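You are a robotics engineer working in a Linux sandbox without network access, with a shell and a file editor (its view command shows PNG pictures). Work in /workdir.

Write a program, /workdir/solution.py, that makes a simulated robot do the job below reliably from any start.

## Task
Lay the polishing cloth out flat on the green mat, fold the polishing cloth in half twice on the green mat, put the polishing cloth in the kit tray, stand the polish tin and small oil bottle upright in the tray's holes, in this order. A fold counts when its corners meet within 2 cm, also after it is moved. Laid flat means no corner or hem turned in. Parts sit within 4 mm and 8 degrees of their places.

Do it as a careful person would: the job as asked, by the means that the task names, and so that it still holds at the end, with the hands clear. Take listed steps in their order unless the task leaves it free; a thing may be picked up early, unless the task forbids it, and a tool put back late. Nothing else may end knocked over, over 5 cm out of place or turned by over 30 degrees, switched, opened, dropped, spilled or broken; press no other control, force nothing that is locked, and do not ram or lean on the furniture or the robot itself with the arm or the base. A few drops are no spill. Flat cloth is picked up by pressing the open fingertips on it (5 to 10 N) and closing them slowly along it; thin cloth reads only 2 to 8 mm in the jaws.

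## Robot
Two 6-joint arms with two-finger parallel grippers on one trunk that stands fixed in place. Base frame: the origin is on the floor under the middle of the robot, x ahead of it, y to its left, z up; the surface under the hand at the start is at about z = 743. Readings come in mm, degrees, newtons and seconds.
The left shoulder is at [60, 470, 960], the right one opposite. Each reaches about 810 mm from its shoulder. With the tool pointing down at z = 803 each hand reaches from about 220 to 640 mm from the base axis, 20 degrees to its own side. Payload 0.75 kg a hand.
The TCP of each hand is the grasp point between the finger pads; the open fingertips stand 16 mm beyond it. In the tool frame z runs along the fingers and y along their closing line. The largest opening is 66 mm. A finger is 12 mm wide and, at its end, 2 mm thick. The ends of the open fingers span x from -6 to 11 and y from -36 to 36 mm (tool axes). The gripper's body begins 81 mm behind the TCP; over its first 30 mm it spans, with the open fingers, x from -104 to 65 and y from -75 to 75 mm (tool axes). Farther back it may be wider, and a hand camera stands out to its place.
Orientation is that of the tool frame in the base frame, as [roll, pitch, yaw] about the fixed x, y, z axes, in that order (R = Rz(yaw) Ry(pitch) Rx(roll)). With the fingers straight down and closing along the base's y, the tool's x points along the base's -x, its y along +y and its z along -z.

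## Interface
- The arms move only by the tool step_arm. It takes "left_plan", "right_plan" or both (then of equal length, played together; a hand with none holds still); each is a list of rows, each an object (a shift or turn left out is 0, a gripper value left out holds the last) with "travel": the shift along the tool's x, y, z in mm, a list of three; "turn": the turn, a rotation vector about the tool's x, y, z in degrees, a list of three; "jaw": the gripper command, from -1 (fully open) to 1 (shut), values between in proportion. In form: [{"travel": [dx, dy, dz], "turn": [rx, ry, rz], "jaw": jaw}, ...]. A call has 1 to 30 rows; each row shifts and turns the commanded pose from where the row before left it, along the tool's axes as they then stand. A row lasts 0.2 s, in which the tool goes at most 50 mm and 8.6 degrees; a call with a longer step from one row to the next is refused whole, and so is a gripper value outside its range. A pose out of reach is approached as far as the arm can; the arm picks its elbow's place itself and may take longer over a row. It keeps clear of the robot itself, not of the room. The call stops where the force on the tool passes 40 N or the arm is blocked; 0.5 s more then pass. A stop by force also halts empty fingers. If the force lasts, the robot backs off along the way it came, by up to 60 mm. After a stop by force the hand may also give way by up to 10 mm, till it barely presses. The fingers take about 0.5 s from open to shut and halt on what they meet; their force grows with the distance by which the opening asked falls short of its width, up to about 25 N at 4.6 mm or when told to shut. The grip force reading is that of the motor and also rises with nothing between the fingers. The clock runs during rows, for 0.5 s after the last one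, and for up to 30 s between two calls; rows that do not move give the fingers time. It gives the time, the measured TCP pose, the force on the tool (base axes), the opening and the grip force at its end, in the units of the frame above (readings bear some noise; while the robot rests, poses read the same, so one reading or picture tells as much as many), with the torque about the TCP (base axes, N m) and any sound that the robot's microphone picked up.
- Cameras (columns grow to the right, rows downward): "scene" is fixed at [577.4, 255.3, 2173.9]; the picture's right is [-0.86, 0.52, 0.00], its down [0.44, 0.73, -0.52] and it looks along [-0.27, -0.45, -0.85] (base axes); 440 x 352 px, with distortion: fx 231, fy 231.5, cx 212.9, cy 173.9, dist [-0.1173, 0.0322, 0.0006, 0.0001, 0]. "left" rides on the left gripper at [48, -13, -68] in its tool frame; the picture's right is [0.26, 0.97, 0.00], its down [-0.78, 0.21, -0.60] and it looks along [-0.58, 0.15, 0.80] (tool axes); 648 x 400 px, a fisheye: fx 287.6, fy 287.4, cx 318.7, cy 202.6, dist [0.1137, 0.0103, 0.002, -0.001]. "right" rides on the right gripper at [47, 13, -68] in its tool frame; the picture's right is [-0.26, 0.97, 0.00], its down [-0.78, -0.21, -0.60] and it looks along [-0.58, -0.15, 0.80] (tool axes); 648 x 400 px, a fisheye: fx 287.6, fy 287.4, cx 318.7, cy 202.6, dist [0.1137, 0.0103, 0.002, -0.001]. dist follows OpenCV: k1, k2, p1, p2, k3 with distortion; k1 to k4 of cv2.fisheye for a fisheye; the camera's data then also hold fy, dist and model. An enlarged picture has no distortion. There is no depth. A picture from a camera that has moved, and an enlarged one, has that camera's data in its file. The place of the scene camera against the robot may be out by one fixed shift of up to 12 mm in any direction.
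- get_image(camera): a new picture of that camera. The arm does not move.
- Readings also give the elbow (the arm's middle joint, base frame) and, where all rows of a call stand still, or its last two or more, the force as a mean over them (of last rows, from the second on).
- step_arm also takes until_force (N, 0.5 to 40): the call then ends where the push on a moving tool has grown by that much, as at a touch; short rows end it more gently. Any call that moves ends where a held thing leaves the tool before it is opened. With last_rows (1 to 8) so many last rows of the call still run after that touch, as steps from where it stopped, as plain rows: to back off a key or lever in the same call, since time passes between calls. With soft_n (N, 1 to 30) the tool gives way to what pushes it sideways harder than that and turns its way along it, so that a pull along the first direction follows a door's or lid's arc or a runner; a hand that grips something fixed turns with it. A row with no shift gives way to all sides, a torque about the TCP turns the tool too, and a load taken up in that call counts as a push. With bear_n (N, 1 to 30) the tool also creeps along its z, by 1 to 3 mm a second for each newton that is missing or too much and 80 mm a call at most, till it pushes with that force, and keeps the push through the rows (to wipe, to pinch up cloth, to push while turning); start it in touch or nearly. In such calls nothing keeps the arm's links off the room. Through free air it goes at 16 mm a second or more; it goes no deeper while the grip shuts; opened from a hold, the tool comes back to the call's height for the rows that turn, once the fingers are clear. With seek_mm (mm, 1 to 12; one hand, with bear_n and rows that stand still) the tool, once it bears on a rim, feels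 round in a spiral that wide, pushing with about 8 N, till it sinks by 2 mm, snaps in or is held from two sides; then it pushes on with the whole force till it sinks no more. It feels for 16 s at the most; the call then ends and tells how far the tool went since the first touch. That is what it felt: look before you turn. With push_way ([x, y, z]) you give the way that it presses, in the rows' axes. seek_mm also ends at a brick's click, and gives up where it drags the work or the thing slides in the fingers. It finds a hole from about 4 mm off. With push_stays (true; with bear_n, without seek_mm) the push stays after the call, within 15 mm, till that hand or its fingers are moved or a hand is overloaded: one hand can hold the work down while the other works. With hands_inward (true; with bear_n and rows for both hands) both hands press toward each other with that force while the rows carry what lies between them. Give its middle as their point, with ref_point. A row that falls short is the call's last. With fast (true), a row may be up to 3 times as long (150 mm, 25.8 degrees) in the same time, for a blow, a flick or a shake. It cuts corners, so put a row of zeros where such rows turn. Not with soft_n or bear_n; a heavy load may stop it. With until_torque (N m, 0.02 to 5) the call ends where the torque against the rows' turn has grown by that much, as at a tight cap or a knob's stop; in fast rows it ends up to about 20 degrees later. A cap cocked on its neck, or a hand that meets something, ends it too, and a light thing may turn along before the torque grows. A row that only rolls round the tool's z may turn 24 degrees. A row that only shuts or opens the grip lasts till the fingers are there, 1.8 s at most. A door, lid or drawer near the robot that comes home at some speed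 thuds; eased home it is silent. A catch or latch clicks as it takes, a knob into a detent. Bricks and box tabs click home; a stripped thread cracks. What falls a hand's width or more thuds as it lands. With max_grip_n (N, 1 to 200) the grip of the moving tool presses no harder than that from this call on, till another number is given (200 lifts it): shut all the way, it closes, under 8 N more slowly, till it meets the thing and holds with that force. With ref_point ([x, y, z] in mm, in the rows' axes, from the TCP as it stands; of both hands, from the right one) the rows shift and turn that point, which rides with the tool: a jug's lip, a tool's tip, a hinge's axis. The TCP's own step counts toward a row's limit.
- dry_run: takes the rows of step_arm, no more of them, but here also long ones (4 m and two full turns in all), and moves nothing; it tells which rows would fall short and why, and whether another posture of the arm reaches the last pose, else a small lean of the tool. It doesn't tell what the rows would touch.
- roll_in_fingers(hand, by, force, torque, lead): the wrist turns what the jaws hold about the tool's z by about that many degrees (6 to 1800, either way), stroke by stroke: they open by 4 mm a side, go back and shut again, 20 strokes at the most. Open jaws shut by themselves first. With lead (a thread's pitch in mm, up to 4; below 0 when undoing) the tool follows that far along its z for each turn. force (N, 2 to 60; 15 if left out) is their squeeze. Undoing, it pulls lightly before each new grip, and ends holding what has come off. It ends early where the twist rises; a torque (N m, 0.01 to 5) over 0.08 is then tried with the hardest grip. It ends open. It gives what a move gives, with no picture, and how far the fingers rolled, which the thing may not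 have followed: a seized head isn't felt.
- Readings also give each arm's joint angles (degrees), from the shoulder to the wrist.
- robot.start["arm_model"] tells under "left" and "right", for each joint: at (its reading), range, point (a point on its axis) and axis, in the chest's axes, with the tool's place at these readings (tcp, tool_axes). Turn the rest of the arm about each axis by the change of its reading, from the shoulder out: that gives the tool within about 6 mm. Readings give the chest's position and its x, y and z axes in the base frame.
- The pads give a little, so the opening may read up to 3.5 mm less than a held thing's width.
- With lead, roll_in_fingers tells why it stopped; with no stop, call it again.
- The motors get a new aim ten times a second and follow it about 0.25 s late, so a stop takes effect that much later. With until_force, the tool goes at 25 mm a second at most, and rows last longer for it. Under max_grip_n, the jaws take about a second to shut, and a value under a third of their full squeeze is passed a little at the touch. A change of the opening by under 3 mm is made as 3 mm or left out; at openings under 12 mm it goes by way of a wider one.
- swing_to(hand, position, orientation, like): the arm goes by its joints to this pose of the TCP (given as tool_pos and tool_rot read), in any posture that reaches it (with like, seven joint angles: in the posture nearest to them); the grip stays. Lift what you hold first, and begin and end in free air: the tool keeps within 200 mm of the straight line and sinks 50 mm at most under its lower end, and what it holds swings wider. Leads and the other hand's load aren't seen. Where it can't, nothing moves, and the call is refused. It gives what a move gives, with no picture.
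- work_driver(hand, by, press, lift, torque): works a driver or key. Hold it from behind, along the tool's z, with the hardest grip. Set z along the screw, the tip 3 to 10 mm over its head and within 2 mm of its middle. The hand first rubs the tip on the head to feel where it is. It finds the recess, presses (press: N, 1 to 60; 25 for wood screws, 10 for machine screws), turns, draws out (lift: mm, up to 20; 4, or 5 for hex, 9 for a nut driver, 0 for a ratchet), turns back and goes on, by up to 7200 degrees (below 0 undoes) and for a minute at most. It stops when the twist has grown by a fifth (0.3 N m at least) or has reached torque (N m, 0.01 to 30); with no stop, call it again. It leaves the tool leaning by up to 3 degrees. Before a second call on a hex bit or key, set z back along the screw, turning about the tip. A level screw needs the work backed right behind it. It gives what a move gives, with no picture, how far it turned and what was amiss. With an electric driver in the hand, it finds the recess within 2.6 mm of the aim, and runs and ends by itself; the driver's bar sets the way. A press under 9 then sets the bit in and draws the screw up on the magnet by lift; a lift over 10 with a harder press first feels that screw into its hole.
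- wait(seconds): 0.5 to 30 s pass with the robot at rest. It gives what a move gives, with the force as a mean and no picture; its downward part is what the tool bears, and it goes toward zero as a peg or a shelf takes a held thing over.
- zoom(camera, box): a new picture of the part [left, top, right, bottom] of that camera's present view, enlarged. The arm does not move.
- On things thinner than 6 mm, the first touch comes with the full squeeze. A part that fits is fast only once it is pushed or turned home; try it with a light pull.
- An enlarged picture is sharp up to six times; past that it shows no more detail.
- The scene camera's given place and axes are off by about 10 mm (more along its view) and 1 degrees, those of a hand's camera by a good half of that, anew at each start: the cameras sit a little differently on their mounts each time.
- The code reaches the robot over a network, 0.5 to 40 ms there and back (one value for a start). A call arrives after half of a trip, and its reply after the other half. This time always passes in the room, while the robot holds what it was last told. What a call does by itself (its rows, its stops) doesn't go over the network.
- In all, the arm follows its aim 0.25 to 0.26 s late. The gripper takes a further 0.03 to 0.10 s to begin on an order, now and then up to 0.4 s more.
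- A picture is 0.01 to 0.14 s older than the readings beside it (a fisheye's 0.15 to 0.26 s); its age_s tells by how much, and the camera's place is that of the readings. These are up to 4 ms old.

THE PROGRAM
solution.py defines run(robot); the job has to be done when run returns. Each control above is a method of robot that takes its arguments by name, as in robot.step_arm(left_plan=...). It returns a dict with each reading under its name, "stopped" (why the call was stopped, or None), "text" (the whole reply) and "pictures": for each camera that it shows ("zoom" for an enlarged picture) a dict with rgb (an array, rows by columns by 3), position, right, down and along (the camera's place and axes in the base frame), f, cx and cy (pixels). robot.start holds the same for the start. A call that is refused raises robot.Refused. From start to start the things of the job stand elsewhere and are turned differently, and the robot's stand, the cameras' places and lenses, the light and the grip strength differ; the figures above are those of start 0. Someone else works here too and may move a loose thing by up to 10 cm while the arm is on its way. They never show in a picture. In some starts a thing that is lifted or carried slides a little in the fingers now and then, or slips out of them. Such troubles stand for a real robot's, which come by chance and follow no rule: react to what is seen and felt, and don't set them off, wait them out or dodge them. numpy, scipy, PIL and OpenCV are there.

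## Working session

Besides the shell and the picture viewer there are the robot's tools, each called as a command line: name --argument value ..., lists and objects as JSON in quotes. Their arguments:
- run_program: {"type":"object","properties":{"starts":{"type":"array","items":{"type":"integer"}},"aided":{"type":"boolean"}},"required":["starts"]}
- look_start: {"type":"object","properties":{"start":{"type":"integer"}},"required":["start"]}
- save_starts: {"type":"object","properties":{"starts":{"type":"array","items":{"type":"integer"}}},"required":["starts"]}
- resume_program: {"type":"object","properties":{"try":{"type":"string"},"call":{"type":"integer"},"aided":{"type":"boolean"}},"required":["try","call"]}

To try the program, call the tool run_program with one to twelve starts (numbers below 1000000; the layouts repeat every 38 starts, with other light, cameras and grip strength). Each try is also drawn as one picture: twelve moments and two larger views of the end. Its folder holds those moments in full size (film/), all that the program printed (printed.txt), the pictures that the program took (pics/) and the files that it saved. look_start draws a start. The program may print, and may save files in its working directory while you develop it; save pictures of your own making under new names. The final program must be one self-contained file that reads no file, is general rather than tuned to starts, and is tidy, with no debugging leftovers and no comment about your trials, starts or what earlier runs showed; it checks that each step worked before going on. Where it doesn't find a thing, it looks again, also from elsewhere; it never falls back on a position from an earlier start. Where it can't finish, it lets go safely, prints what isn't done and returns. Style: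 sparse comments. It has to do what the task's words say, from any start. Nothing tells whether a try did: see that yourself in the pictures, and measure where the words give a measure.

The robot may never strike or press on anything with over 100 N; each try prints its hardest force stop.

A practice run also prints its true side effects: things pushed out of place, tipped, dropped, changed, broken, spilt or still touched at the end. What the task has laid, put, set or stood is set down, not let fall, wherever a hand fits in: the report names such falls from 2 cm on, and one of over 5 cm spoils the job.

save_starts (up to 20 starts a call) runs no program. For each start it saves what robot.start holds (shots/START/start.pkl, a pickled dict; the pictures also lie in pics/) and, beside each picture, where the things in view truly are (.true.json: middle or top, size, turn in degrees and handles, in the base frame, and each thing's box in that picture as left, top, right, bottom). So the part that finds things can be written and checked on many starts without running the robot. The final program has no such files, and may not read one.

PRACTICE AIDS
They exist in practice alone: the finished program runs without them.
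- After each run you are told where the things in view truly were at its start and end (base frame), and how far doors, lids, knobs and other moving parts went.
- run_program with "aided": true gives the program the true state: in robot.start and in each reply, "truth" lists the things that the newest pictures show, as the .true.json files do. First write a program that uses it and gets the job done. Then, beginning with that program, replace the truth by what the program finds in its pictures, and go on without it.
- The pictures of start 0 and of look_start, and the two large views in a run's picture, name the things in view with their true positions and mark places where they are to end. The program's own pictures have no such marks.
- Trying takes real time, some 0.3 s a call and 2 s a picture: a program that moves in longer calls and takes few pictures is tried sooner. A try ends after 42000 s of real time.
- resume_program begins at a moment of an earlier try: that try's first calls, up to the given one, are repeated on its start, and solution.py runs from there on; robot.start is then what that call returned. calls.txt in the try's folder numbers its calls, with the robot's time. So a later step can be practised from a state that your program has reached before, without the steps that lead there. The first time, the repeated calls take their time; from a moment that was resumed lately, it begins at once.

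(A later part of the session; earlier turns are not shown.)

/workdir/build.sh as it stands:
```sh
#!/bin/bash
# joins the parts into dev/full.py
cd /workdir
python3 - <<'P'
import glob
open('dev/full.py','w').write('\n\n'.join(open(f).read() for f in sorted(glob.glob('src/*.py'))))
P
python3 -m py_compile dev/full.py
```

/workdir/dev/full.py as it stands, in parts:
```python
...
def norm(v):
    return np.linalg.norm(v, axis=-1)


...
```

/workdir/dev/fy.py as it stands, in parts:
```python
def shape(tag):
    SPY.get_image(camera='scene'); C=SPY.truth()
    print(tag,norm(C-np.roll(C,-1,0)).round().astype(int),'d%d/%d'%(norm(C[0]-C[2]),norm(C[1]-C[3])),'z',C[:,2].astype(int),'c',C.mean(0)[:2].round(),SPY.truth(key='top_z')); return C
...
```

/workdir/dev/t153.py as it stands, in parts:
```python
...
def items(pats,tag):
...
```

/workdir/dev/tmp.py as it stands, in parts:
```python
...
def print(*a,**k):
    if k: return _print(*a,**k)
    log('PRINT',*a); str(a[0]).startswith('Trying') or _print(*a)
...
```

```bash
cd /workdir; cat src/h_kit.py
```

```text
# ---------------------------------------------------------------- packing the tin and the bottle

Errand = collections.namedtuple("Errand", "cost hand goal pick drop")


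class KitWork:
    """Finds the tray and the parts, and stands the parts in their holes."""

    # where to look, in turn: middle and half size
    AREAS = [((0, 310), (230, 60)), ((0, -370), (200, 130)), ((0, 0), (230, 230)), ((-130, 330), (130, 130)),
             ((150, 330), (150, 130)), ((-80, -420), (170, 200)), ((100, -420), (220, 200)), ((180, 0), (110, 250))]
    # how high over everything a part is carried: it may slide down in the jaws
    CLEARANCE = 22.0

    def __init__(self, rig):
        self.rig = rig
        self.arms = rig.arms
        self.places = {}
        self.inhand = None
        self.tray = None
        self.relay = self.mat_spot(0)

    def mat_spot(self, aside):
        return at(np.clip(self.rig.front + [-70, aside], 60 - MAT_HALF, MAT_HALF - 60), 0)

    @property
    def packer(self):
        return self.rig.nearer(self.tray[:2, 3])

    def off_tray(self, points):
        """How far points lie outside the tray's outline."""
        if self.tray is None:
            return np.inf
        return (np.abs((points[..., :2] - self.tray[:2, 3]) @ self.tray[:2, :2]) - TRAY_HALF).max(-1)

    def level(self, points):
        """The height of what a part would rest on at these points."""
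        ground = np.where((np.abs(points[..., :2]) < MAT_HALF).all(-1), 0, BENCH)
        if self.tray is None:
            return ground
        return np.select([outside_well(self.tray, points[..., :2]) < 0, self.off_tray(points) < 0], [TRAY_FLOOR + 5, TRAY_TOP], ground)

    def views(self, areas):
        for centre, half in areas:
            hand = self.rig.nearer(centre)
            self.rig.withdraw([OTHER[hand]])
            view = self.rig.inspect(hand, box_of(centre, half))
            if view:
                yield view

    def note(self, part, pose):
        self.places[part], sole = pose, part.sole(pose)
        self.rig.things[part.name] = (sole[:2], np.full(2, part.extent(pose)), sole[2] + part.height)

    def locate(self, *parts):
        """Looks for the parts where they were last seen, then all over the bench."""
        missing = list(parts)
        for view in self.views([(self.places[part][:2, 3], (110, 110)) for part in parts if part in self.places] + self.AREAS):
            for part in missing[:]:
                pose = part.find(view, self.level)
                if pose is not None:
                    self.note(part, pose)
                    missing.remove(part)
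            if not missing:
                return
        raise Failure(f"the {missing[0].name} was not found on the bench")

    def locate_tray(self):
        last = [] if self.tray is None else [(self.tray[:2, 3], self.rig.things["tray"][1] + 27)]
        for view in self.views(last + sorted(self.AREAS, key=lambda area: area[0][1] >= 0)):
            tray = find_tray(view)
            if tray is not None:
                self.tray = tray
                self.rig.things["tray"] = (tray[:2, 3], np.abs(tray[:2, :2]) @ TRAY_HALF - 12, TRAY_TOP)
                return
        raise Failure("the kit tray was not found")

    def standing_grips(self, arm, part, goal):
        """Hand poses on a standing part, the same with the part at goal, and their costs; the jaws close along any lean."""
        place, rise = self.places[part], part.grip * UP
        turns, tilts = (a.ravel() for a in np.meshgrid(np.arange(-120, 121, 15), np.arange(0, 41, 5)))
        picks = hand_pose(place[:3, 3] + rise, arm.outward(place[:3, 3]) + turns, tilts)
        costs = tilts / 10 + (turns / 70) ** 2 + 60 * np.abs(perp(picks[:, :2, 1]) @ place[:2, 2])
        return picks, hand_pose(goal + rise, arm.outward(goal), tilts), costs

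    def lying_grips(self, arm, part, goal):
        """Hand poses on a fallen part, the same with the part lying at goal, and their costs.

        Best is a grip aslant by which it can be stood up there; failing that, it is laid down handier."""
        place, middle = self.places[part], 0.45 * part.height * UP
        flips, turns, tilts = (a.ravel() for a in np.meshgrid([1, -1], np.arange(-165, 181, 15), np.arange(-50, 61, 5)))
        yaws = arm.outward(goal) + turns + 90 * (1 - flips)
        picks, lying, standing = (poses @ frame(12 * UP) for poses in (
            hand_pose(apply(place, middle), bearing(place[:, 2]) + 90 * (1 + flips), flips * tilts),
            hand_pose(goal + part.radius * UP, yaws, flips * tilts), hand_pose(goal + middle, yaws, flips * (tilts - 90))))
        stands = (self.rig.clear_above(arm.hand, np.array([lying, standing])).all(0)
                  & (np.abs(arm.solve(standing) - arm.solve(lying)).max(1) < 130))
        handy = np.minimum(((turns[:, None] == turns) & stands).sum(1), 8)
        return picks, lying, np.where(stands, np.abs(tilts - 45) / 10, 40 + np.abs(tilts) / 10 - 2 * handy)

    def plan_grip(self, hand, part, goal):
        """The best way for this hand to grip the part and hold it at goal; or None."""
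        rig, arm = self.rig, self.arms[hand]
        with rig.touching(part.name):
            picks, drops, costs = (self.lying_grips if lean_of(self.places[part]) > 60 else self.standing_grips)(arm, part, goal)
            with rig.touching("tray"):
                ok = rig.clear_above(hand, np.array([picks, drops])).all(0)
                costs = costs - np.minimum(rig.room(hand, arm.solve(picks)), 45) / 8
        for share in np.linspace(0, 1, 17):
            turns = rot_z(share * wrap(bearing(drops[..., 1]) - bearing(picks[..., 1])))
            ok &= arm.margin(frame((picks + share * (drops - picks))[:, :3, 3], turns @ picks[:, :3, :3])) > 0
        tips = picks[:, None, :3, 3] + np.r_[-42:-28:4, 30:44:4][:, None] * picks[:, None, :3, 1]
        best = np.argmin(costs + 2 * (self.level(tips) > tips[..., 2]).sum(1) + 999 * ~ok)
        return Errand(costs[best], hand, goal, picks[best], drops[best]) if ok[best] else None

    def hover(self, hand, part, pose):
        """Takes the open hand to just above the part that this pose grips."""
        over = shifted(pose, (part.height - part.grip + 14) * UP)
        self.rig.withdraw([OTHER[hand]])
        self.rig.swing({hand: shifted(over, 45 * UP)}, {hand: FULL_GAP})
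        self.rig.settle(hand, over, 3)

    def grip(self, hand, part, pose):
        """Goes straight down to this pose and shuts the jaws; tells whether they hold the part."""
        self.rig.settle(hand, shifted(pose, (self.arms[hand].target - pose)[2, 3] * UP), 1.2)
        if self.rig.move({hand: pose}, 50, close=True):
            return False
        self.rig.jaws([hand], 2 * part.radius + np.array([10, 7, 4, 0, -10, -10]))
        return self.holding(hand, part)

    def grasp(self, hand, part, pose):
        """Grips the part where a last look from close by shows it; tells whether that worked."""
        self.hover(hand, part, pose)
        place = self.places[part]
        seen = part.refit(self.rig.look(hand, learn=False), place, self.off_tray(place[:3, 3]) < part.radius and lean_of(place) < 60)
        if seen is None:
            return False
        shift = apply(seen, part.height / 2 * UP) - apply(place, part.height / 2 * UP)
        if not self.grip(hand, part, shifted(pose, shift)):
            return False
        self.rig.things.pop(part.name)
        self.inhand = np.linalg.inv(self.arms[hand].pose) @ shifted(place, shift)
        return True

    def holding(self, hand, part):
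        return abs(self.arms[hand].gap - 2 * part.radius + 1.5) < 5

    def check_grip(self, hand, part):
        """Looks at how the part sits in the jaws by now; returns the view."""
        view, pose = self.rig.look(hand, learn=False), self.arms[hand].pose
        seen = part.refit(view, pose @ self.inhand, True)
        if seen is not None:
            self.inhand = np.linalg.inv(pose) @ seen
        return view

    def upright_at(self, hand, foot):
        """The hand pose that holds the part upright with its foot here."""
        held = self.arms[hand].target @ self.inhand
        turn = rot_vec(lean_of(held) * unit(np.cross(held[:3, 2], UP)))
        return frame(foot, turn @ held[:3, :3]) @ np.linalg.inv(self.inhand)

    def carry(self, hand, part, goal, pose):
        """Carries the part by the lowest way to above goal, turning the hand as in pose; tells whether it got there."""
        rig, first = self.rig, self.arms[hand].target
        start, extent = part.sole(first @ self.inhand), part.extent(first @ self.inhand)
        turn = wrap(bearing(pose[:, 1]) - bearing(first[:, 1]))
        ways = []
        for via in [(start + goal) / 2, *ring_of(start, 80), *ring_of(goal, 80)]:
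            soles = np.vstack([np.linspace(a, b, int(norm(b - a) / 15) + 2) for a, b in ((start, via), (via, goal))])
            tops = [top * (norm(np.maximum(np.abs(soles[:, :2] - centre) - half, 0)) < extent + 18)
                    for centre, half, top in rig.things.values()]
            soles[:, 2] = ndimage.maximum_filter1d(np.max(tops, 0), 3) + self.CLEARANCE
            poses = frame(soles, rot_z(turn * np.linspace(-0.15, 1.1, len(soles)).clip(0, 1))) @ frame(-start) @ first
            ways.append((soles[:, 2].sum() + 20 * soles[:, 2].max() + 1e4 * (~rig.feasible({hand: poses})).sum(), poses))
        return not rig.move({hand: min(ways, key=lambda way: way[0])[1]}, 120, ease=True) and self.holding(hand, part)

    def set_down(self, hand, part, spot):
        """Stands the held part on the mat; tells whether that could be done."""
        rig = self.rig
        if lean_of(self.arms[hand].pose @ self.inhand) < 60:
            self.check_grip(hand, part)
        pose = self.upright_at(hand, spot)
        if not rig.feasible({hand: pose}, slack=2) or rig.move({hand: [shifted(pose, z * UP) for z in (self.CLEARANCE, 7)]}, 45):
            return False
        rig.trim([hand])
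        return not rig.move({hand: shifted(pose, -1.5 * UP)}, 20, close=True)

    def insert(self, hand, part):
        """Lowers the part from above its hole into it; tells whether it went in."""
        rig, arm = self.rig, self.arms[hand]
        for aside in ((0, 0), (0, 0), (1.3, 0), (-1.3, 0), (0, 1.3), (0, -1.3)):
            tray, quality = fit_tray(self.check_grip(hand, part), self.tray, [1, 1, 0, 0], [1.5, 0.8, 0.4, 0.2])
            rim = self.upright_at(hand, apply(tray, part.hole + at(aside, 0)))
            if quality < 0.1 or not self.holding(hand, part) or not rig.feasible({hand: shifted(rim, 5 * UP)}):
                return False
            rig.settle(hand, shifted(rim, 5 * UP), 0.7)
            if not self.holding(hand, part):
                return False
            rig.move({hand: shifted(rim, -5.5 * UP)}, 20, close=True)
            if arm.pose[2, 3] < rim[2, 3] - 3.3:
                rig.move({hand: shifted(rim, -min(HOLE_DEPTH + 1, rim[2, 3] - TRAY_TOP - 2) * UP)}, 20, close=True)
                return True
            rig.move({hand: shifted(rim, self.CLEARANCE * UP)}, 40, close=True)
        return False

    def bring(self, part, errand):
        """Takes the part to its hole or to the mat; tells whether it now stands on the mat."""
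        _, hand, goal, pick, drop = errand
        if not self.grasp(hand, part, pick) or not self.carry(hand, part, goal, drop):
            return False
        if self.off_tray(goal) < 0:
            goal, drop = self.relay, hand_pose(self.relay, self.arms[hand].outward(self.relay))
            if self.insert(hand, part) or not self.holding(hand, part) or not self.carry(hand, part, goal, drop):
                return False
        return self.set_down(hand, part, goal)

    def let_go(self, hand, part):
        """Opens the jaws once the part is down, and raises the hand."""
        rig, arm = self.rig, self.arms[hand]
        if self.inhand is not None:
            sole = part.sole(arm.target @ self.inhand)
            if self.holding(hand, part) and sole[2] > self.level(sole) + 3:
                rig.move({hand: shifted(arm.target, (self.level(sole) - sole[2]) * UP)}, 25, close=True)
            self.note(part, arm.pose @ self.inhand)
            self.inhand = None
        rig.jaws([hand], np.maximum([2 * part.radius + 1, 2 * part.radius + 7, FULL_GAP], min(arm.gap, FULL_GAP)))
        rig.move({hand: shifted(arm.target, (part.height - part.grip + 35) * UP)}, 70, ease=True, close=True)
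        rig.trim([hand])

    def next_errand(self, part):
        """A fallen part is stood up, a far one is passed over by way of the mat, a near one goes to its hole."""
        if lean_of(self.places[part]) > 60:
            errands = [self.plan_grip(hand, part, self.mat_spot(110 * SIDE[hand])) for hand in HANDS]
            return min(filter(None, errands), key=lambda errand: errand.cost, default=None)
        errand = self.plan_grip(self.packer, part, self.relay)
        if errand is None:
            return self.plan_grip(OTHER[self.packer], part, self.relay)
        self.locate_tray()
        return self.plan_grip(self.packer, part, apply(self.tray, part.hole)) or errand

    def advance(self, part):
        """Takes the part one step on; tells whether it now stands on the mat."""
        errand = self.next_errand(part)
        if errand is None:
            raise Failure(f"the {part.name} is out of reach")
        try:
            return self.bring(part, errand)
        finally:
            self.let_go(errand.hand, part)

    def unseated(self, part):
        """Below 1 if views from two sides show the part upright on the floor of its hole; None if it is not at the hole."""
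        self.locate_tray()
        hole, offsets, poses = apply(self.tray, part.hole), [], []
        for turn in (-45, 45):
            view = self.rig.inspect(self.packer, box_of(hole, (55, 55)), 34, turn)
            if view is None:
                raise Failure("the tray could not be looked into")
            seat = apply(fit_tray(view, self.tray, [1, 1, 0, 0], [1.5, 0.8, 0.4])[0], part.hole) - HOLE_DEPTH * UP
            poses.append(part.refit(view, frame(seat), True))
            if poses[-1] is None:
                return None
            top = view.project(apply(poses[-1], part.height * UP))
            offsets.append((view.ground(top, seat[2] + part.height) - seat)[:2])
        self.note(part, frame(seat, between(*poses, 0.5)[:3, :3]))
        return max(norm(np.array([*offsets, np.subtract(*offsets)])).max() / (part.play + 4), lean_of(self.places[part]) / 8)

    def straighten(self, part):
        """Shuts the jaws about the hole's axis, which rights a part that leans in it."""
        self.places[part][2, 3] = TRAY_TOP + 5 - part.grip
        errand = self.plan_grip(self.packer, part, apply(self.tray, part.hole))
        if errand is None:
            raise Failure(f"the {part.name} is out of reach")
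        self.hover(self.packer, part, errand.pick)
        self.grip(self.packer, part, errand.pick)
        self.let_go(self.packer, part)

    def stow(self, part):
        """Stands the part in its hole, from wherever it is or comes to be."""
        on_mat, straightened = False, 0
        for _ in range(14):
            misfit = self.unseated(part) if self.off_tray(self.places[part][:3, 3]) < 20 else None
            if misfit is not None and misfit < 1:
                return
            if misfit is not None and straightened < 2:
                straightened += 1
                self.straighten(part)
                continue
            if on_mat:
                self.note(part, frame(at(self.places[part][:2, 3], 0)))
            else:
                self.locate(part)
            try:
                on_mat, straightened = self.advance(part), 0
            except Failure as failure:
                print("Trying again:", failure)
                on_mat = False
        raise Failure(f"the {part.name} could not be stood in its hole")
```

```bash
cd /workdir; ./build.sh && cp dev/full.py solution.py && cp solution.py dev/sol_199.py; wc -l solution.py
```

```text
2176 solution.py
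```

run_program --starts '[218,219,220,221,222,223,224,225,226,227]' --aided false

```text
start 218: the program ran to its end; ended at 606 s after 410 calls; force stops 0; side effects: none; picture: runs/199_start218/film.png
truly, at the start (base frame, mm): polishing cloth middle [496.0, -29.0, 759.0], its own corners [[412.0, 34.0, 744.0], [478.0, -44.0, 744.0], [646.0, -106.0, 744.0], [428.0, -52.0, 744.0]], 27% lying open; green mat top [443.0, -19.0, 743.0], turned -90.0 degrees; kit tray top [364.0, -404.0, 745.0], turned -90.0 degrees; polish tin middle [374.0, 289.0, 754.0], turned -87.0 degrees; small oil bottle middle [513.0, 261.0, 777.0], turned 16.0 degrees; four-slot shelf middle [433.0, 680.0, 746.0], turned -90.0 degrees; kit tray middle [403.0, -404.0, 755.0], turned -90.0 degrees; three-slot shelf middle [523.0, 680.0, 746.0], turned -90.0 degrees; sample fob middle [604.0, 666.0, 760.0], turned -90.0 degrees; sample fob middle [604.0, 619.0, 760.0], turned -90.0 degrees; red sample disc middle [652.0, 689.0, 773.0], turned -90.0 degrees; sample holder middle [628.0, 690.0, 748.0], turned -90.0 degrees; yellow sample disc middle [652.0, 631.0, 773.0], turned -90.0 degrees
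truly, at the end (base frame, mm): polishing cloth middle [363.0, -403.0, 749.0], its own corners [[452.0, -332.0, 753.0], [451.0, -341.0, 746.0], [453.0, -336.0, 748.0], [447.0, -329.0, 749.0]], 26% lying open; green mat top [443.0, -19.0, 743.0], turned -90.0 degrees; kit tray top [364.0, -406.0, 745.0], turned -90.0 degrees; polish tin middle [514.0, -333.0, 770.0], turned -139.0 degrees; small oil bottle middle [514.0, -488.0, 793.0], turned -70.0 degrees; kit tray middle [403.0, -406.0, 755.0], turned -90.0 degrees; four-slot shelf middle [433.0, 680.0, 746.0], turned -90.0 degrees; teal dowel middle [352.0, -749.0, 783.0], turned -90.0 degrees; teal dowel middle [390.0, -749.0, 783.0], turned -90.0 degrees; three-slot shelf middle [523.0, 680.0, 746.0], turned -90.0 degrees; teal dowel middle [428.0, -749.0, 783.0], turned -90.0 degrees; teal dowel middle [466.0, -749.0, 783.0], turned -90.0 degrees

start 219: the program ran to its end; ended at 864 s after 567 calls; force stops 0; side effects: none; picture: runs/199_start219/film.png
truly, at the start (base frame, mm): polishing cloth middle [488.0, -33.0, 758.0], its own corners [[445.0, 62.0, 744.0], [465.0, -31.0, 748.0], [577.0, -143.0, 744.0], [419.0, -2.0, 744.0]], 26% lying open; green mat top [493.0, -19.0, 743.0], turned -90.0 degrees; kit tray top [414.0, -404.0, 745.0], turned -90.0 degrees; polish tin middle [315.0, 288.0, 754.0], turned -153.0 degrees; small oil bottle middle [534.0, 256.0, 777.0], turned -5.0 degrees; kit tray middle [453.0, -404.0, 755.0], turned -90.0 degrees
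truly, at the end (base frame, mm): polishing cloth middle [418.0, -400.0, 749.0], its own corners [[501.0, -326.0, 754.0], [498.0, -322.0, 752.0], [499.0, -324.0, 749.0], [501.0, -332.0, 746.0]], 26% lying open; green mat top [493.0, -19.0, 743.0], turned -90.0 degrees; kit tray top [415.0, -404.0, 745.0], turned -91.0 degrees; polish tin middle [565.0, -333.0, 770.0], turned 129.0 degrees; small oil bottle middle [565.0, -488.0, 793.0], turned -108.0 degrees; kit tray middle [454.0, -404.0, 755.0], turned -91.0 degrees; four-slot shelf middle [483.0, 680.0, 746.0], turned -90.0 degrees; teal dowel middle [402.0, -749.0, 783.0], turned -90.0 degrees; teal dowel middle [440.0, -749.0, 783.0], turned -90.0 degrees; teal dowel middle [478.0, -749.0, 783.0], turned -90.0 degrees
Trying again: the cloth slipped, or an arm was stopped
Trying again: the pinch at the hems left the lower layer behind

start 220: the program ran to its end; ended at 3692 s after 2250 calls; force stops 0; side effects: none; picture: runs/199_start220/film.png
truly, at the start (base frame, mm): polishing cloth middle [395.0, 79.0, 758.0], its own corners [[317.0, 141.0, 744.0], [415.0, 73.0, 744.0], [526.0, -31.0, 744.0], [330.0, 105.0, 745.0]], 27% lying open; green mat top [393.0, 81.0, 743.0], turned -90.0 degrees; kit tray top [314.0, -304.0, 745.0], turned -90.0 degrees; polish tin middle [248.0, 372.0, 754.0], turned 167.0 degrees; small oil bottle middle [528.0, 380.0, 777.0], turned -32.0 degrees; kit tray middle [353.0, -304.0, 755.0], turned -90.0 degrees
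truly, at the end (base frame, mm): polishing cloth middle [323.0, -301.0, 750.0], its own corners [[250.0, -214.0, 750.0], [251.0, -224.0, 747.0], [253.0, -216.0, 747.0], [256.0, -213.0, 747.0]], 26% lying open; green mat top [393.0, 81.0, 743.0], turned -90.0 degrees; kit tray top [315.0, -306.0, 745.0], turned -90.0 degrees; polish tin middle [466.0, -235.0, 770.0], turned -140.0 degrees; small oil bottle middle [465.0, -389.0, 793.0], turned -128.0 degrees; kit tray middle [354.0, -306.0, 755.0], turned -90.0 degrees; teal dowel middle [340.0, -649.0, 783.0], turned -90.0 degrees; teal dowel middle [378.0, -649.0, 783.0], turned -90.0 degrees; teal dowel middle [302.0, -649.0, 783.0], turned -90.0 degrees; teal dowel middle [416.0, -649.0, 783.0], turned -90.0 degrees; teal dowel middle [454.0, -649.0, 783.0], turned -90.0 degrees; dowel holder middle [378.0, -649.0, 751.0], turned -90.0 degrees
Trying again: the corners of a fold did not meet
Trying again: the corners of a fold did not meet
Trying again: the corners of a fold did not meet
Trying again: the corners of a fold did not meet
Trying again: the corners of a fold did not meet
Trying again: the corners of a fold did not meet

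start 221: the program ran to its end; ended at 663 s after 441 calls; force stops 0; side effects: none; picture: runs/199_start221/film.png
truly, at the start (base frame, mm): polishing cloth middle [388.0, 64.0, 757.0], its own corners [[302.0, 118.0, 744.0], [391.0, 34.0, 744.0], [508.0, 48.0, 744.0], [310.0, 73.0, 749.0]], 25% lying open; green mat top [393.0, 81.0, 743.0], turned -90.0 degrees; kit tray top [314.0, -304.0, 745.0], turned -90.0 degrees; polish tin middle [261.0, 387.0, 754.0], turned 79.0 degrees; small oil bottle middle [393.0, 389.0, 777.0], turned -35.0 degrees; kit tray middle [353.0, -304.0, 755.0], turned -90.0 degrees
truly, at the end (base frame, mm): polishing cloth middle [325.0, -296.0, 749.0], its own corners [[249.0, -220.0, 746.0], [253.0, -217.0, 751.0], [248.0, -214.0, 753.0], [251.0, -216.0, 759.0]], 26% lying open; green mat top [393.0, 81.0, 743.0], turned -90.0 degrees; kit tray top [314.0, -304.0, 745.0], turned -90.0 degrees; polish tin middle [464.0, -231.0, 770.0], turned 36.0 degrees; small oil bottle middle [464.0, -387.0, 793.0], turned -127.0 degrees; kit tray middle [353.0, -304.0, 755.0], turned -90.0 degrees; teal dowel middle [340.0, -649.0, 783.0], turned -90.0 degrees; teal dowel middle [378.0, -649.0, 783.0], turned -90.0 degrees; teal dowel middle [302.0, -649.0, 783.0], turned -90.0 degrees; teal dowel middle [416.0, -649.0, 783.0], turned -90.0 degrees; teal dowel middle [454.0, -649.0, 783.0], turned -90.0 degrees; dowel holder middle [378.0, -649.0, 751.0], turned -90.0 degrees

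start 222: the program ran to its end; ended at 565 s after 388 calls; force stops 0; side effects: none; picture: runs/199_start222/film.png
truly, at the start (base frame, mm): polishing cloth middle [403.0, -99.0, 760.0], its own corners [[343.0, -1.0, 744.0], [404.0, -106.0, 744.0], [512.0, -203.0, 744.0], [332.0, -82.0, 746.0]], 25% lying open; green mat top [443.0, -69.0, 743.0], turned -90.0 degrees; kit tray top [364.0, -454.0, 745.0], turned -90.0 degrees; polish tin middle [337.0, 231.0, 754.0], turned 9.0 degrees; small oil bottle middle [486.0, 226.0, 777.0], turned -149.0 degrees; kit tray middle [403.0, -454.0, 755.0], turned -90.0 degrees
truly, at the end (base frame, mm): polishing cloth middle [366.0, -450.0, 749.0], its own corners [[457.0, -383.0, 754.0], [455.0, -392.0, 746.0], [456.0, -384.0, 746.0], [450.0, -377.0, 748.0]], 26% lying open; green mat top [443.0, -69.0, 743.0], turned -90.0 degrees; kit tray top [364.0, -454.0, 745.0], turned -90.0 degrees; polish tin middle [515.0, -383.0, 770.0], turned -52.0 degrees; small oil bottle middle [513.0, -536.0, 793.0], turned 115.0 degrees; kit tray middle [403.0, -454.0, 755.0], turned -90.0 degrees; four-slot shelf middle [433.0, 630.0, 746.0], turned -90.0 degrees; three-slot shelf middle [523.0, 630.0, 746.0], turned -90.0 degrees

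start 223: the program ran to its end; ended at 634 s after 428 calls; force stops 0; side effects: none; picture: runs/199_start223/film.png
truly, at the start (base frame, mm): polishing cloth middle [529.0, -24.0, 760.0], its own corners [[473.0, 58.0, 744.0], [532.0, -32.0, 744.0], [652.0, -108.0, 744.0], [449.0, -8.0, 744.0]], 22% lying open; kit tray top [414.0, -404.0, 745.0], turned -90.0 degrees; polish tin middle [364.0, 288.0, 754.0], turned 152.0 degrees; small oil bottle middle [664.0, 299.0, 777.0], turned 10.0 degrees; four-slot shelf middle [483.0, 680.0, 746.0], turned -90.0 degrees; three-slot shelf middle [573.0, 680.0, 746.0], turned -90.0 degrees; sample fob middle [654.0, 666.0, 760.0], turned -90.0 degrees; sample fob middle [654.0, 619.0, 760.0], turned -90.0 degrees; kit tray middle [453.0, -404.0, 755.0], turned -90.0 degrees; sample holder middle [678.0, 690.0, 748.0], turned -90.0 degrees; red sample disc middle [702.0, 689.0, 773.0], turned -90.0 degrees; yellow sample disc middle [702.0, 631.0, 773.0], turned -90.0 degrees
truly, at the end (base frame, mm): polishing cloth middle [428.0, -414.0, 749.0], its own corners [[513.0, -340.0, 753.0], [511.0, -349.0, 747.0], [512.0, -341.0, 750.0], [511.0, -338.0, 752.0]], 26% lying open; green mat top [493.0, -19.0, 743.0], turned -90.0 degrees; kit tray top [419.0, -419.0, 745.0], turned -91.0 degrees; polish tin middle [569.0, -348.0, 770.0], turned 83.0 degrees; small oil bottle middle [569.0, -502.0, 793.0], turned -71.0 degrees; kit tray middle [458.0, -419.0, 755.0], turned -91.0 degrees; four-slot shelf middle [483.0, 680.0, 746.0], turned -90.0 degrees; teal dowel middle [402.0, -749.0, 783.0], turned -90.0 degrees; teal dowel middle [440.0, -749.0, 783.0], turned -90.0 degrees; teal dowel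 middle [478.0, -749.0, 783.0], turned -90.0 degrees

start 224: the program ran to its end; ended at 590 s after 399 calls; force stops 0; side effects: none; picture: runs/199_start224/film.png
truly, at the start (base frame, mm): polishing cloth middle [464.0, -6.0, 762.0], its own corners [[395.0, 75.0, 744.0], [480.0, -16.0, 744.0], [601.0, -32.0, 744.0], [394.0, -17.0, 747.0]], 25% lying open; green mat top [493.0, -19.0, 743.0], turned -90.0 degrees; kit tray top [414.0, -404.0, 745.0], turned -90.0 degrees; polish tin middle [324.0, 292.0, 754.0], turned 150.0 degrees; small oil bottle middle [635.0, 269.0, 777.0], turned 18.0 degrees; four-slot shelf middle [483.0, 680.0, 746.0], turned -90.0 degrees; three-slot shelf middle [573.0, 680.0, 746.0], turned -90.0 degrees; kit tray middle [453.0, -404.0, 755.0], turned -90.0 degrees; sample fob middle [654.0, 666.0, 760.0], turned -90.0 degrees; sample fob middle [654.0, 619.0, 760.0], turned -90.0 degrees; sample holder middle [678.0, 690.0, 748.0], turned -90.0 degrees; red sample disc middle [702.0, 689.0, 773.0], turned -90.0 degrees; yellow sample disc middle [702.0, 631.0, 773.0], turned -90.0 degrees
truly, at the end (base frame, mm): polishing cloth middle [410.0, -393.0, 749.0], its own corners [[487.0, -309.0, 753.0], [486.0, -320.0, 746.0], [485.0, -311.0, 748.0], [485.0, -310.0, 751.0]], 26% lying open; green mat top [493.0, -19.0, 743.0], turned -90.0 degrees; kit tray top [415.0, -405.0, 745.0], turned -90.0 degrees; polish tin middle [564.0, -332.0, 770.0], turned 85.0 degrees; small oil bottle middle [566.0, -486.0, 793.0], turned -79.0 degrees; kit tray middle [454.0, -405.0, 755.0], turned -90.0 degrees; four-slot shelf middle [483.0, 680.0, 746.0], turned -90.0 degrees; teal dowel middle [402.0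, -749.0, 783.0], turned -90.0 degrees; teal dowel middle [440.0, -749.0, 783.0], turned -90.0 degrees

start 225: the program ran to its end; ended at 673 s after 443 calls; force stops 0; side effects: none; picture: runs/199_start225/film.png
truly, at the start (base frame, mm): polishing cloth middle [444.0, -61.0, 756.0], its own corners [[364.0, 7.0, 744.0], [462.0, -56.0, 744.0], [576.0, -136.0, 744.0], [365.0, -69.0, 749.0]], 27% lying open; green mat top [443.0, -69.0, 743.0], turned -90.0 degrees; kit tray top [364.0, -454.0, 745.0], turned -90.0 degrees; polish tin middle [285.0, 259.0, 754.0], turned -84.0 degrees; small oil bottle middle [448.0, 223.0, 777.0], turned 48.0 degrees; kit tray middle [403.0, -454.0, 755.0], turned -90.0 degrees
truly, at the end (base frame, mm): polishing cloth middle [419.0, -473.0, 749.0], its own corners [[489.0, -385.0, 750.0], [488.0, -389.0, 749.0], [493.0, -393.0, 746.0], [489.0, -385.0, 753.0]], 26% lying open; green mat top [443.0, -69.0, 743.0], turned -90.0 degrees; kit tray top [416.0, -478.0, 745.0], turned -83.0 degrees; polish tin middle [555.0, -388.0, 770.0], turned -152.0 degrees; small oil bottle middle [575.0, -541.0, 793.0], turned -30.0 degrees; kit tray middle [454.0, -473.0, 755.0], turned -83.0 degrees; four-slot shelf middle [433.0, 630.0, 746.0], turned -90.0 degrees; three-slot shelf middle [523.0, 630.0, 746.0], turned -90.0 degrees; sample fob middle [604.0, 570.0, 760.0], turned -90.0 degrees; sample fob middle [604.0, 617.0, 760.0], turned -90.0 degrees

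start 226: the program ran to its end; ended at 3014 s after 1868 calls; force stops 0; side effects: none; picture: runs/199_start226/film.png
truly, at the start (base frame, mm): polishing cloth middle [432.0, -11.0, 757.0], its own corners [[372.0, 84.0, 744.0], [427.0, -8.0, 744.0], [559.0, -87.0, 744.0], [331.0, -57.0, 744.0]], 29% lying open; green mat top [443.0, 81.0, 743.0], turned -90.0 degrees; kit tray top [364.0, -304.0, 745.0], turned -90.0 degrees; polish tin middle [431.0, 388.0, 754.0], turned -118.0 degrees; small oil bottle middle [548.0, 349.0, 777.0], turned 47.0 degrees; four-slot shelf middle [433.0, 780.0, 746.0], turned -90.0 degrees; three-slot shelf middle [523.0, 780.0, 746.0], turned -90.0 degrees; sample fob middle [604.0, 719.0, 760.0], turned -90.0 degrees; sample fob middle [604.0, 766.0, 760.0], turned -90.0 degrees; sample holder middle [628.0, 790.0, 748.0], turned -90.0 degrees; kit tray middle [403.0, -304.0, 755.0], turned -90.0 degrees; yellow sample disc middle [652.0, 731.0, 773.0], turned -90.0 degrees; red sample disc middle [652.0, 789.0, 773.0], turned -90.0 degrees
truly, at the end (base frame, mm): polishing cloth middle [368.0, -296.0, 750.0], its own corners [[293.0, -219.0, 747.0], [296.0, -213.0, 764.0], [294.0, -214.0, 748.0], [301.0, -212.0, 749.0]], 25% lying open; green mat top [443.0, 81.0, 743.0], turned -90.0 degrees; kit tray top [364.0, -305.0, 745.0], turned -90.0 degrees; polish tin middle [514.0, -233.0, 770.0], turned 120.0 degrees; small oil bottle middle [514.0, -387.0, 793.0], turned -45.0 degrees; kit tray middle [403.0, -305.0, 755.0], turned -90.0 degrees; teal dowel middle [352.0, -649.0, 783.0], turned -90.0 degrees; teal dowel middle [390.0, -649.0, 783.0], turned -90.0 degrees; teal dowel middle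 [428.0, -649.0, 783.0], turned -90.0 degrees; teal dowel middle [466.0, -649.0, 783.0], turned -90.0 degrees; dowel holder middle [428.0, -649.0, 751.0], turned -90.0 degrees; teal dowel middle [504.0, -649.0, 783.0], turned -90.0 degrees
Trying again: no clear way for the arms
Trying again: no clear way for the arms
Trying again: no clear way for the arms
Trying again: no clear way for the arms
Trying again: no clear way for the arms
Trying again: no clear way for the arms
Trying again: no clear way for the arms
Trying again: no clear way for the arms
Trying again: no clear way for the arms
Trying again: no clear way for the arms
Trying again: no clear way for the arms
Trying again: no clear way for the arms
Trying again: the polishing cloth could not be laid flat
Trying again: the corners of a fold did not meet
Trying again: the corners of a fold did not meet
Trying again: the pinch at the hems left the lower layer behind
Trying again: the cloth slipped, or an arm was stopped
Trying again: the folds came apart on the way into the tray
Trying again: the pinch at the hems left the lower layer behind

start 227: the program ran to its end; ended at 745 s after 489 calls; force stops 0; side effects: none; picture: runs/199_start227/film.png
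truly, at the start (base frame, mm): polishing cloth middle [438.0, -98.0, 761.0], its own corners [[413.0, -5.0, 744.0], [465.0, -107.0, 744.0], [529.0, -173.0, 744.0], [341.0, -104.0, 744.0]], 25% lying open; green mat top [443.0, -19.0, 743.0], turned -90.0 degrees; kit tray top [364.0, -404.0, 745.0], turned -90.0 degrees; polish tin middle [418.0, 273.0, 754.0], turned -32.0 degrees; small oil bottle middle [529.0, 269.0, 777.0], turned 78.0 degrees; kit tray middle [403.0, -404.0, 755.0], turned -90.0 degrees
truly, at the end (base frame, mm): polishing cloth middle [365.0, -400.0, 749.0], its own corners [[456.0, -332.0, 754.0], [454.0, -339.0, 746.0], [452.0, -333.0, 746.0], [453.0, -332.0, 753.0]], 26% lying open; green mat top [443.0, -19.0, 743.0], turned -90.0 degrees; kit tray top [364.0, -404.0, 745.0], turned -90.0 degrees; polish tin middle [514.0, -333.0, 770.0], turned -70.0 degrees; small oil bottle middle [514.0, -486.0, 793.0], turned -8.0 degrees; kit tray middle [403.0, -404.0, 755.0], turned -90.0 degrees; four-slot shelf middle [433.0, 680.0, 746.0], turned -90.0 degrees; teal dowel middle [352.0, -749.0, 783.0], turned -90.0 degrees; three-slot shelf middle [523.0, 680.0, 746.0], turned -90.0 degrees; teal dowel middle [390.0, -749.0, 783.0], turned -90.0 degrees; teal dowel middle [428.0, -749.0, 783.0], turned -90.0 degrees; teal dowel middle [466.0, -749.0, 783.0], turned -90.0 degrees
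```

```bash
cd /workdir; cat > dev/judge.py <<'P'
import numpy as np, itertools
D={218:([[452,-332,753],[451,-341,746],[453,-336,748],[447,-329,749]],(364,-406,-90),(514,-333),(514,-488)),
219:([[501,-326,754],[498,-322,752],[499,-324,749],[501,-332,746]],(415,-404,-90.6),(565,-333),(565,-488)),
220:([[250,-214,750],[251,-224,747],[253,-216,747],[256,-213,747]],(315,-306,-90),(466,-235),(465,-389)),
221:([[249,-220,746],[253,-217,751],[248,-214,753],[251,-216,759]],(314,-304,-90),(464,-231),(464,-387)),
222:([[457,-383,754],[455,-392,746],[456,-384,746],[450,-377,748]],(364,-454,-90),(515,-383),(513,-536)),
223:([[513,-340,753],[511,-349,747],[512,-341,750],[511,-338,752]],(419,-419,-90.6),(569,-348),(569,-502)),
224:([[487,-309,753],[486,-320,746],[485,-311,748],[485,-310,751]],(415,-405,-90),(564,-332),(566,-486)),
225:([[489,-385,750],[488,-389,749],[493,-393,746],[489,-385,753]],(416,-478,-83),(555,-388),(575,-541)),
226:([[293,-219,747],[296,-213,764],[294,-214,748],[301,-212,749]],(364,-305,-90),(514,-233),(514,-387)),
227:([[456,-332,754],[454,-339,746],[452,-333,746],[453,-332,753]],(364,-404,-90),(514,-333),(514,-486))}
for s,(c,t,a,b) in D.items():
    c=np.array(c,float); th=np.radians(t[2]+90); R=np.array([[np.cos(th),np.sin(th)],[-np.sin(th),np.cos(th)]])
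    print(s,round(max(np.linalg.norm(p-q) for p,q in itertools.combinations(c,2)),1),(R@(np.array(a)-t[:2])).round(1),(R@(np.array(b)-t[:2])).round(1))
P
python3 dev/judge.py; grep -n "Part(" src/g_kitsight.py | cut -c1-200; ls runs/199_start225 runs/199_start225/film; ls runs/199_start225/pics | wc -l; ls runs/199_start225/pics | head -5
```

```text
218 13.0 [150.  73.] [150. -82.]
219 12.0 [149.2  72.6] [150.9 -82.4]
220 12.1 [151.  71.] [150. -83.]
221 13.7 [150.  73.] [150. -83.]
222 15.9 [151.  71.] [149. -82.]
223 12.1 [149.2  72.6] [150.9 -81.4]
224 13.1 [149.  73.] [151. -81.]
225 11.4 [148.9  72.4] [150.1 -81.9]
226 18.3 [150.  72.] [150. -82.]
227 10.8 [150.  71.] [150. -82.]
93:TIN = Part("polish tin", 27.5, 28.0, 12.5, (111.3, 72.5), 2.0, 0.41, {
96:BOTTLE = Part("small oil bottle", 16.0, 75.0, 20.0, (111.3, -82.0), 1.5, 0.18, {
runs/199_start225:
calls.txt
film
film.png
pics
printed.txt
solution.py

runs/199_start225/film:
00_0s.png
01_24s.png
02_62s.png
03_91s.png
04_119s.png
05_152s.png
06_215s.png
07_274s.png
08_347s.png
09_436s.png
10_602s.png
11_673s.png
244
000_left.json
000_left.png
000_right.json
000_right.png
000_scene.json
```

View /workdir/runs/199_start225/film.png

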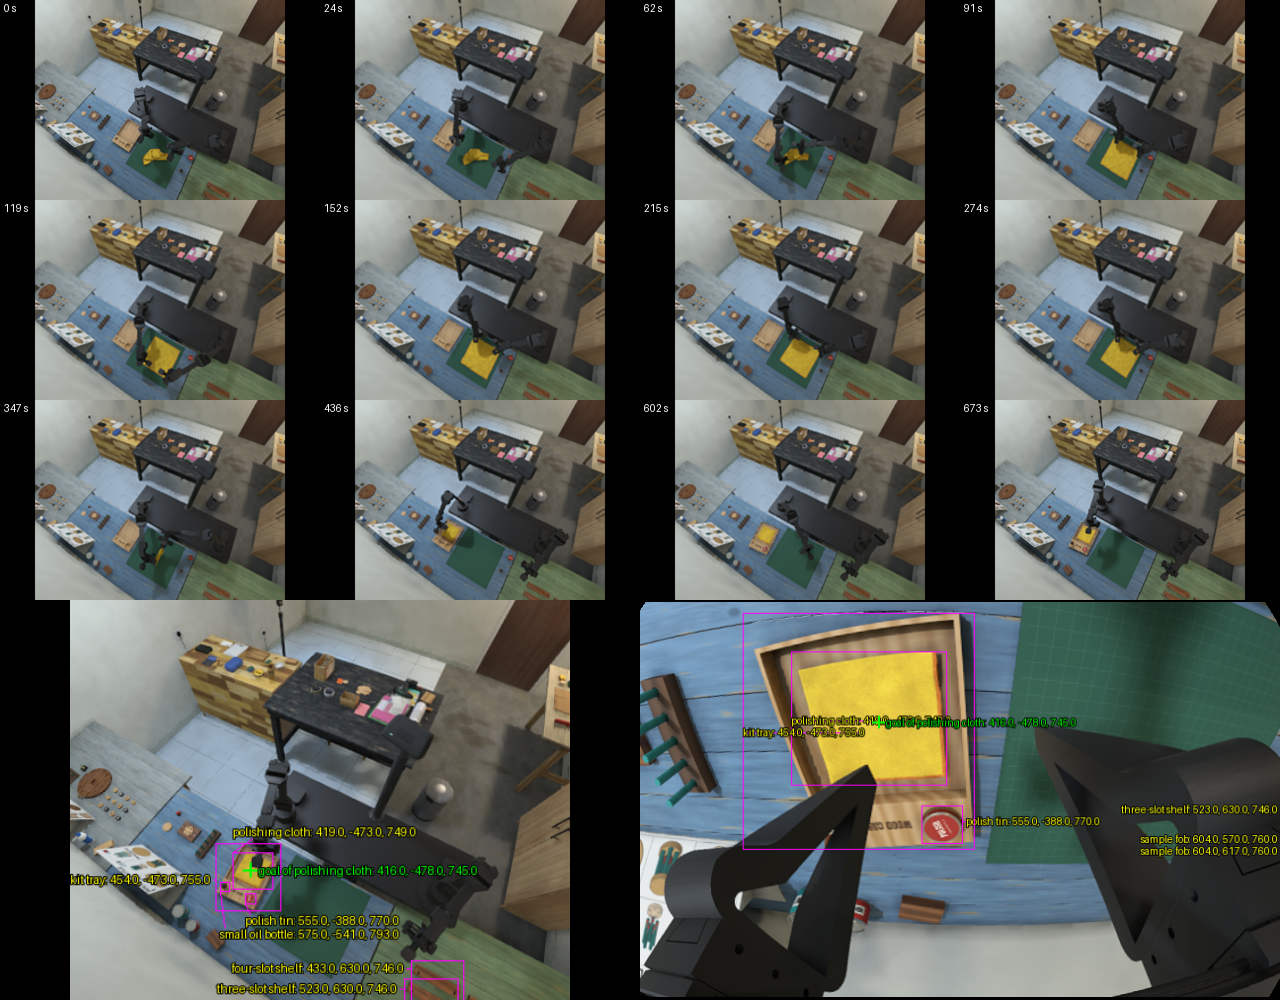

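```bash
cd /workdir; d=runs/199_start225; ls $d/pics/*.png | xargs -n1 basename | tr '\n' ' ' | cut -c1-900; echo; sed -n 58,84p $d/calls.txt | tr '\n' ';'; cat $d/pics/$(ls $d/pics | grep json | sed -n 25p) | cut -c1-600; python3 - <<'P'
import cv2,numpy as np
fs=['02_62s','03_91s','04_119s','05_152s']
ims=[cv2.imread('/workdir/runs/199_start225/film/%s.png'%f) for f in fs]
print(ims[0].shape)
h,w=ims[0].shape[:2]
c=[cv2.resize(i[int(h*.4):,int(w*.22):int(w*.75)],(600,540),interpolation=cv2.INTER_CUBIC) for i in ims]
cv2.imwrite('/workdir/pics/a.png',np.vstack([np.hstack(c[:2]),np.hstack(c[2:])]))
P
```

```text
000_left.png 000_right.png 000_scene.png 003_left.png 004_right.png 008_left.png 009_right.png 013_left.png 014_right.png 018_left.png 019_right.png 023_left.png 024_right.png 028_left.png 029_right.png 033_left.png 034_right.png 039_left.png 040_zoom.png 045_right.png 046_zoom.png 050_left.png 051_right.png 054_left.png 055_right.png 056_zoom.png 057_zoom.png 061_left.png 062_right.png 084_left.png 085_right.png 088_left.png 089_right.png 090_zoom.png 091_zoom.png 133_left.png 134_right.png 135_zoom.png 136_zoom.png 139_left.png 140_right.png 153_left.png 172_left.png 173_right.png 177_left.png 178_right.png 179_zoom.png 180_zoom.png 210_left.png 211_right.png 212_zoom.png 213_zoom.png 216_left.png 217_right.png 234_left.png 235_right.png 236_zoom.png 237_zoom.png 241_left.png 242_right.png 268_left.png 269_right.png 272_left.png 273_right.png 274_zoom.png 275_zoom.png 292_left.png 293_

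58 72.8 s step_arm;59 79.6 s step_arm;60 80.9 s step_arm;61 82.3 s step_arm;62 83.9 s step_arm;63 90.8 s step_arm;64 91.7 s step_arm;65 93.3 s step_arm;66 95.5 s step_arm;67 101.1 s step_arm;68 102.1 s wait;69 102.1 s get_image;70 102.2 s get_image;71 104.9 s step_arm;72 106.0 s wait;73 106.0 s get_image;74 106.1 s get_image;75 106.3 s zoom;76 106.5 s zoom;77 110.1 s step_arm;78 111.4 s step_arm;79 112.6 s step_arm;80 113.5 s step_arm;81 117.3 s step_arm;82 118.7 s step_arm;83 120.9 s step_arm;84 122.2 s step_arm;{"position": [354.2, -183.8, 1190.9], "right": [-0.7278, 0.6854, -0.0263], "down": [0.4927, 0.5491, 0.675], "along": [0.4771, 0.4783, -0.7373], "f": 287.6, "cx": 318.7, "cy": 202.6, "fy": 287.4, "dist": [0.1137, 0.0103, 0.002, -0.001], "model": "fisheye", "age_s": 0.231}
(400, 640, 3)
```

View /workdir/pics/a.png

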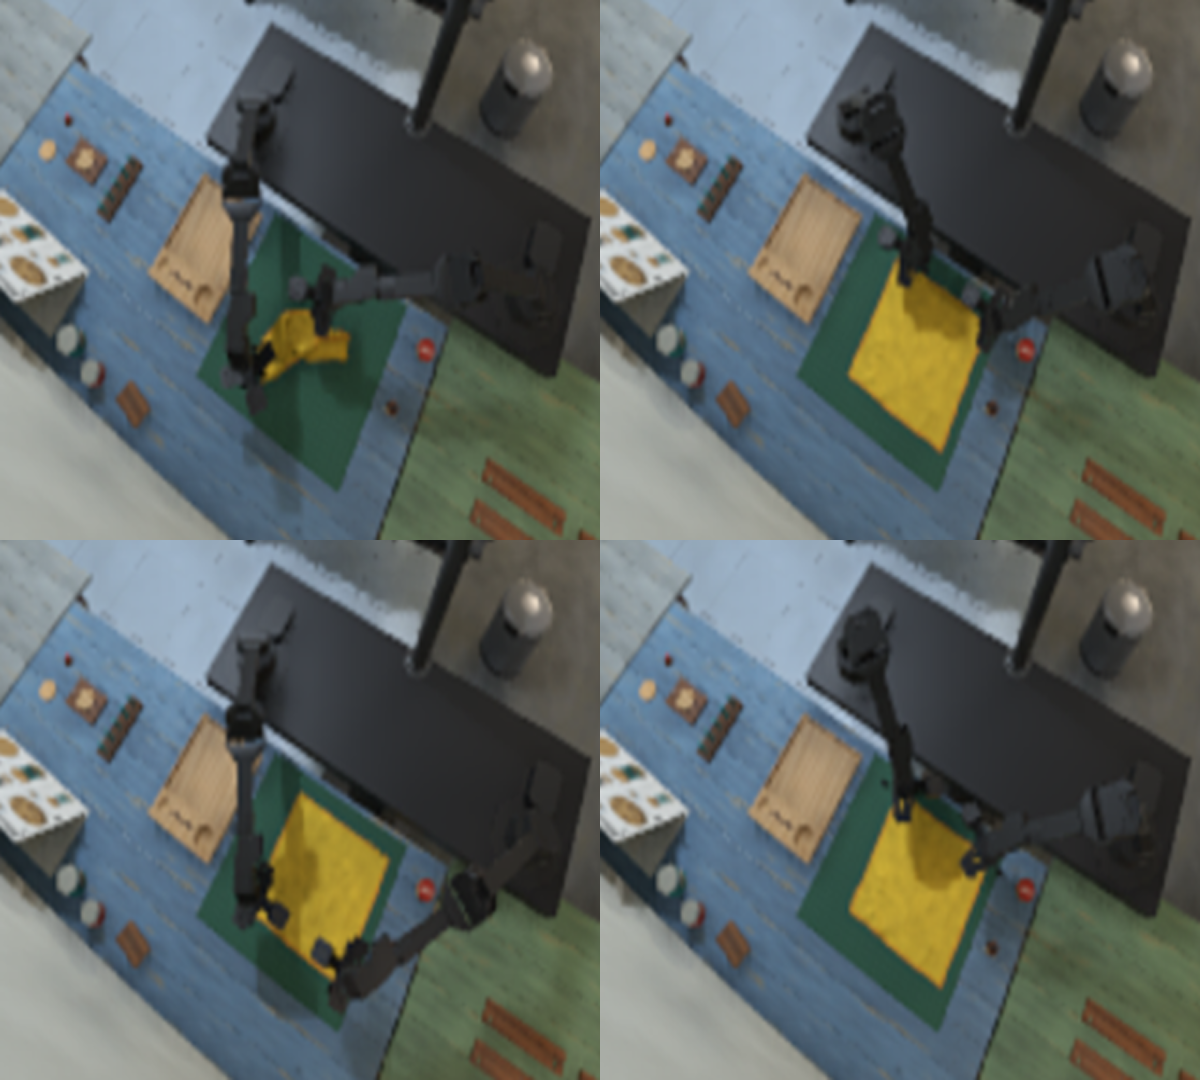

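```bash
cd /workdir; d=runs/199_start225; ls $d/pics/*.png | xargs -n1 basename | sed 's/.png//' | awk -F_ '$1>290' | tr '\n' ' '; echo; ls runs/199_start223/pics/*.png | xargs -n1 basename | sed 's/.png//' | awk -F_ '$1>260' | tr '\n' ' '; python3 - <<'P'
import cv2,numpy as np
fs=['06_215s','07_274s','08_347s','09_436s','10_602s','11_673s']
ims=[cv2.imread('/workdir/runs/199_start225/film/%s.png'%f) for f in fs]
h,w=ims[0].shape[:2]
c=[cv2.putText(cv2.resize(i[int(h*.5):,int(w*.25):int(w*.62)],(440,370),interpolation=cv2.INTER_CUBIC),f,(5,20),0,.7,(255,255,255),2) for i,f in zip(ims,fs)]
cv2.imwrite('/workdir/pics/a.png',np.vstack([np.hstack(c[:3]),np.hstack(c[3:])]))
P
```

```text
292_left 293_right 294_zoom 295_zoom 300_right 301_zoom 304_right 305_zoom 308_right 322_right 323_zoom 326_right 327_zoom 330_right 331_zoom 336_left 337_zoom 341_left 348_left 358_right 359_zoom 362_right 363_zoom 367_right 373_right 385_right 386_zoom 389_right 390_zoom 393_right 394_zoom 399_left 400_zoom 404_left 411_left 420_right 421_zoom 424_right 425_zoom 429_right 438_right 442_right 449_right 450_zoom 453_right 454_zoom 458_right 465_right 476_right 477_zoom 480_right 481_zoom 484_right 485_zoom 488_right 489_zoom 
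263_right 277_right 278_zoom 281_right 282_zoom 286_right 287_zoom 291_left 292_zoom 297_left 304_left 313_right 314_zoom 320_right 327_right 338_right 339_zoom 342_right 343_zoom 346_right 347_zoom 351_left 352_zoom 357_left 365_left 373_right 374_zoom 380_right 386_right 394_right 403_right 408_right 415_right 420_right 427_right 434_right 435_zoom 438_right 439_zoom 444_right 450_right 459_right 460_zoom 463_right 464_zoom 468_right 469_zoom 472_right 473_zoom 
```

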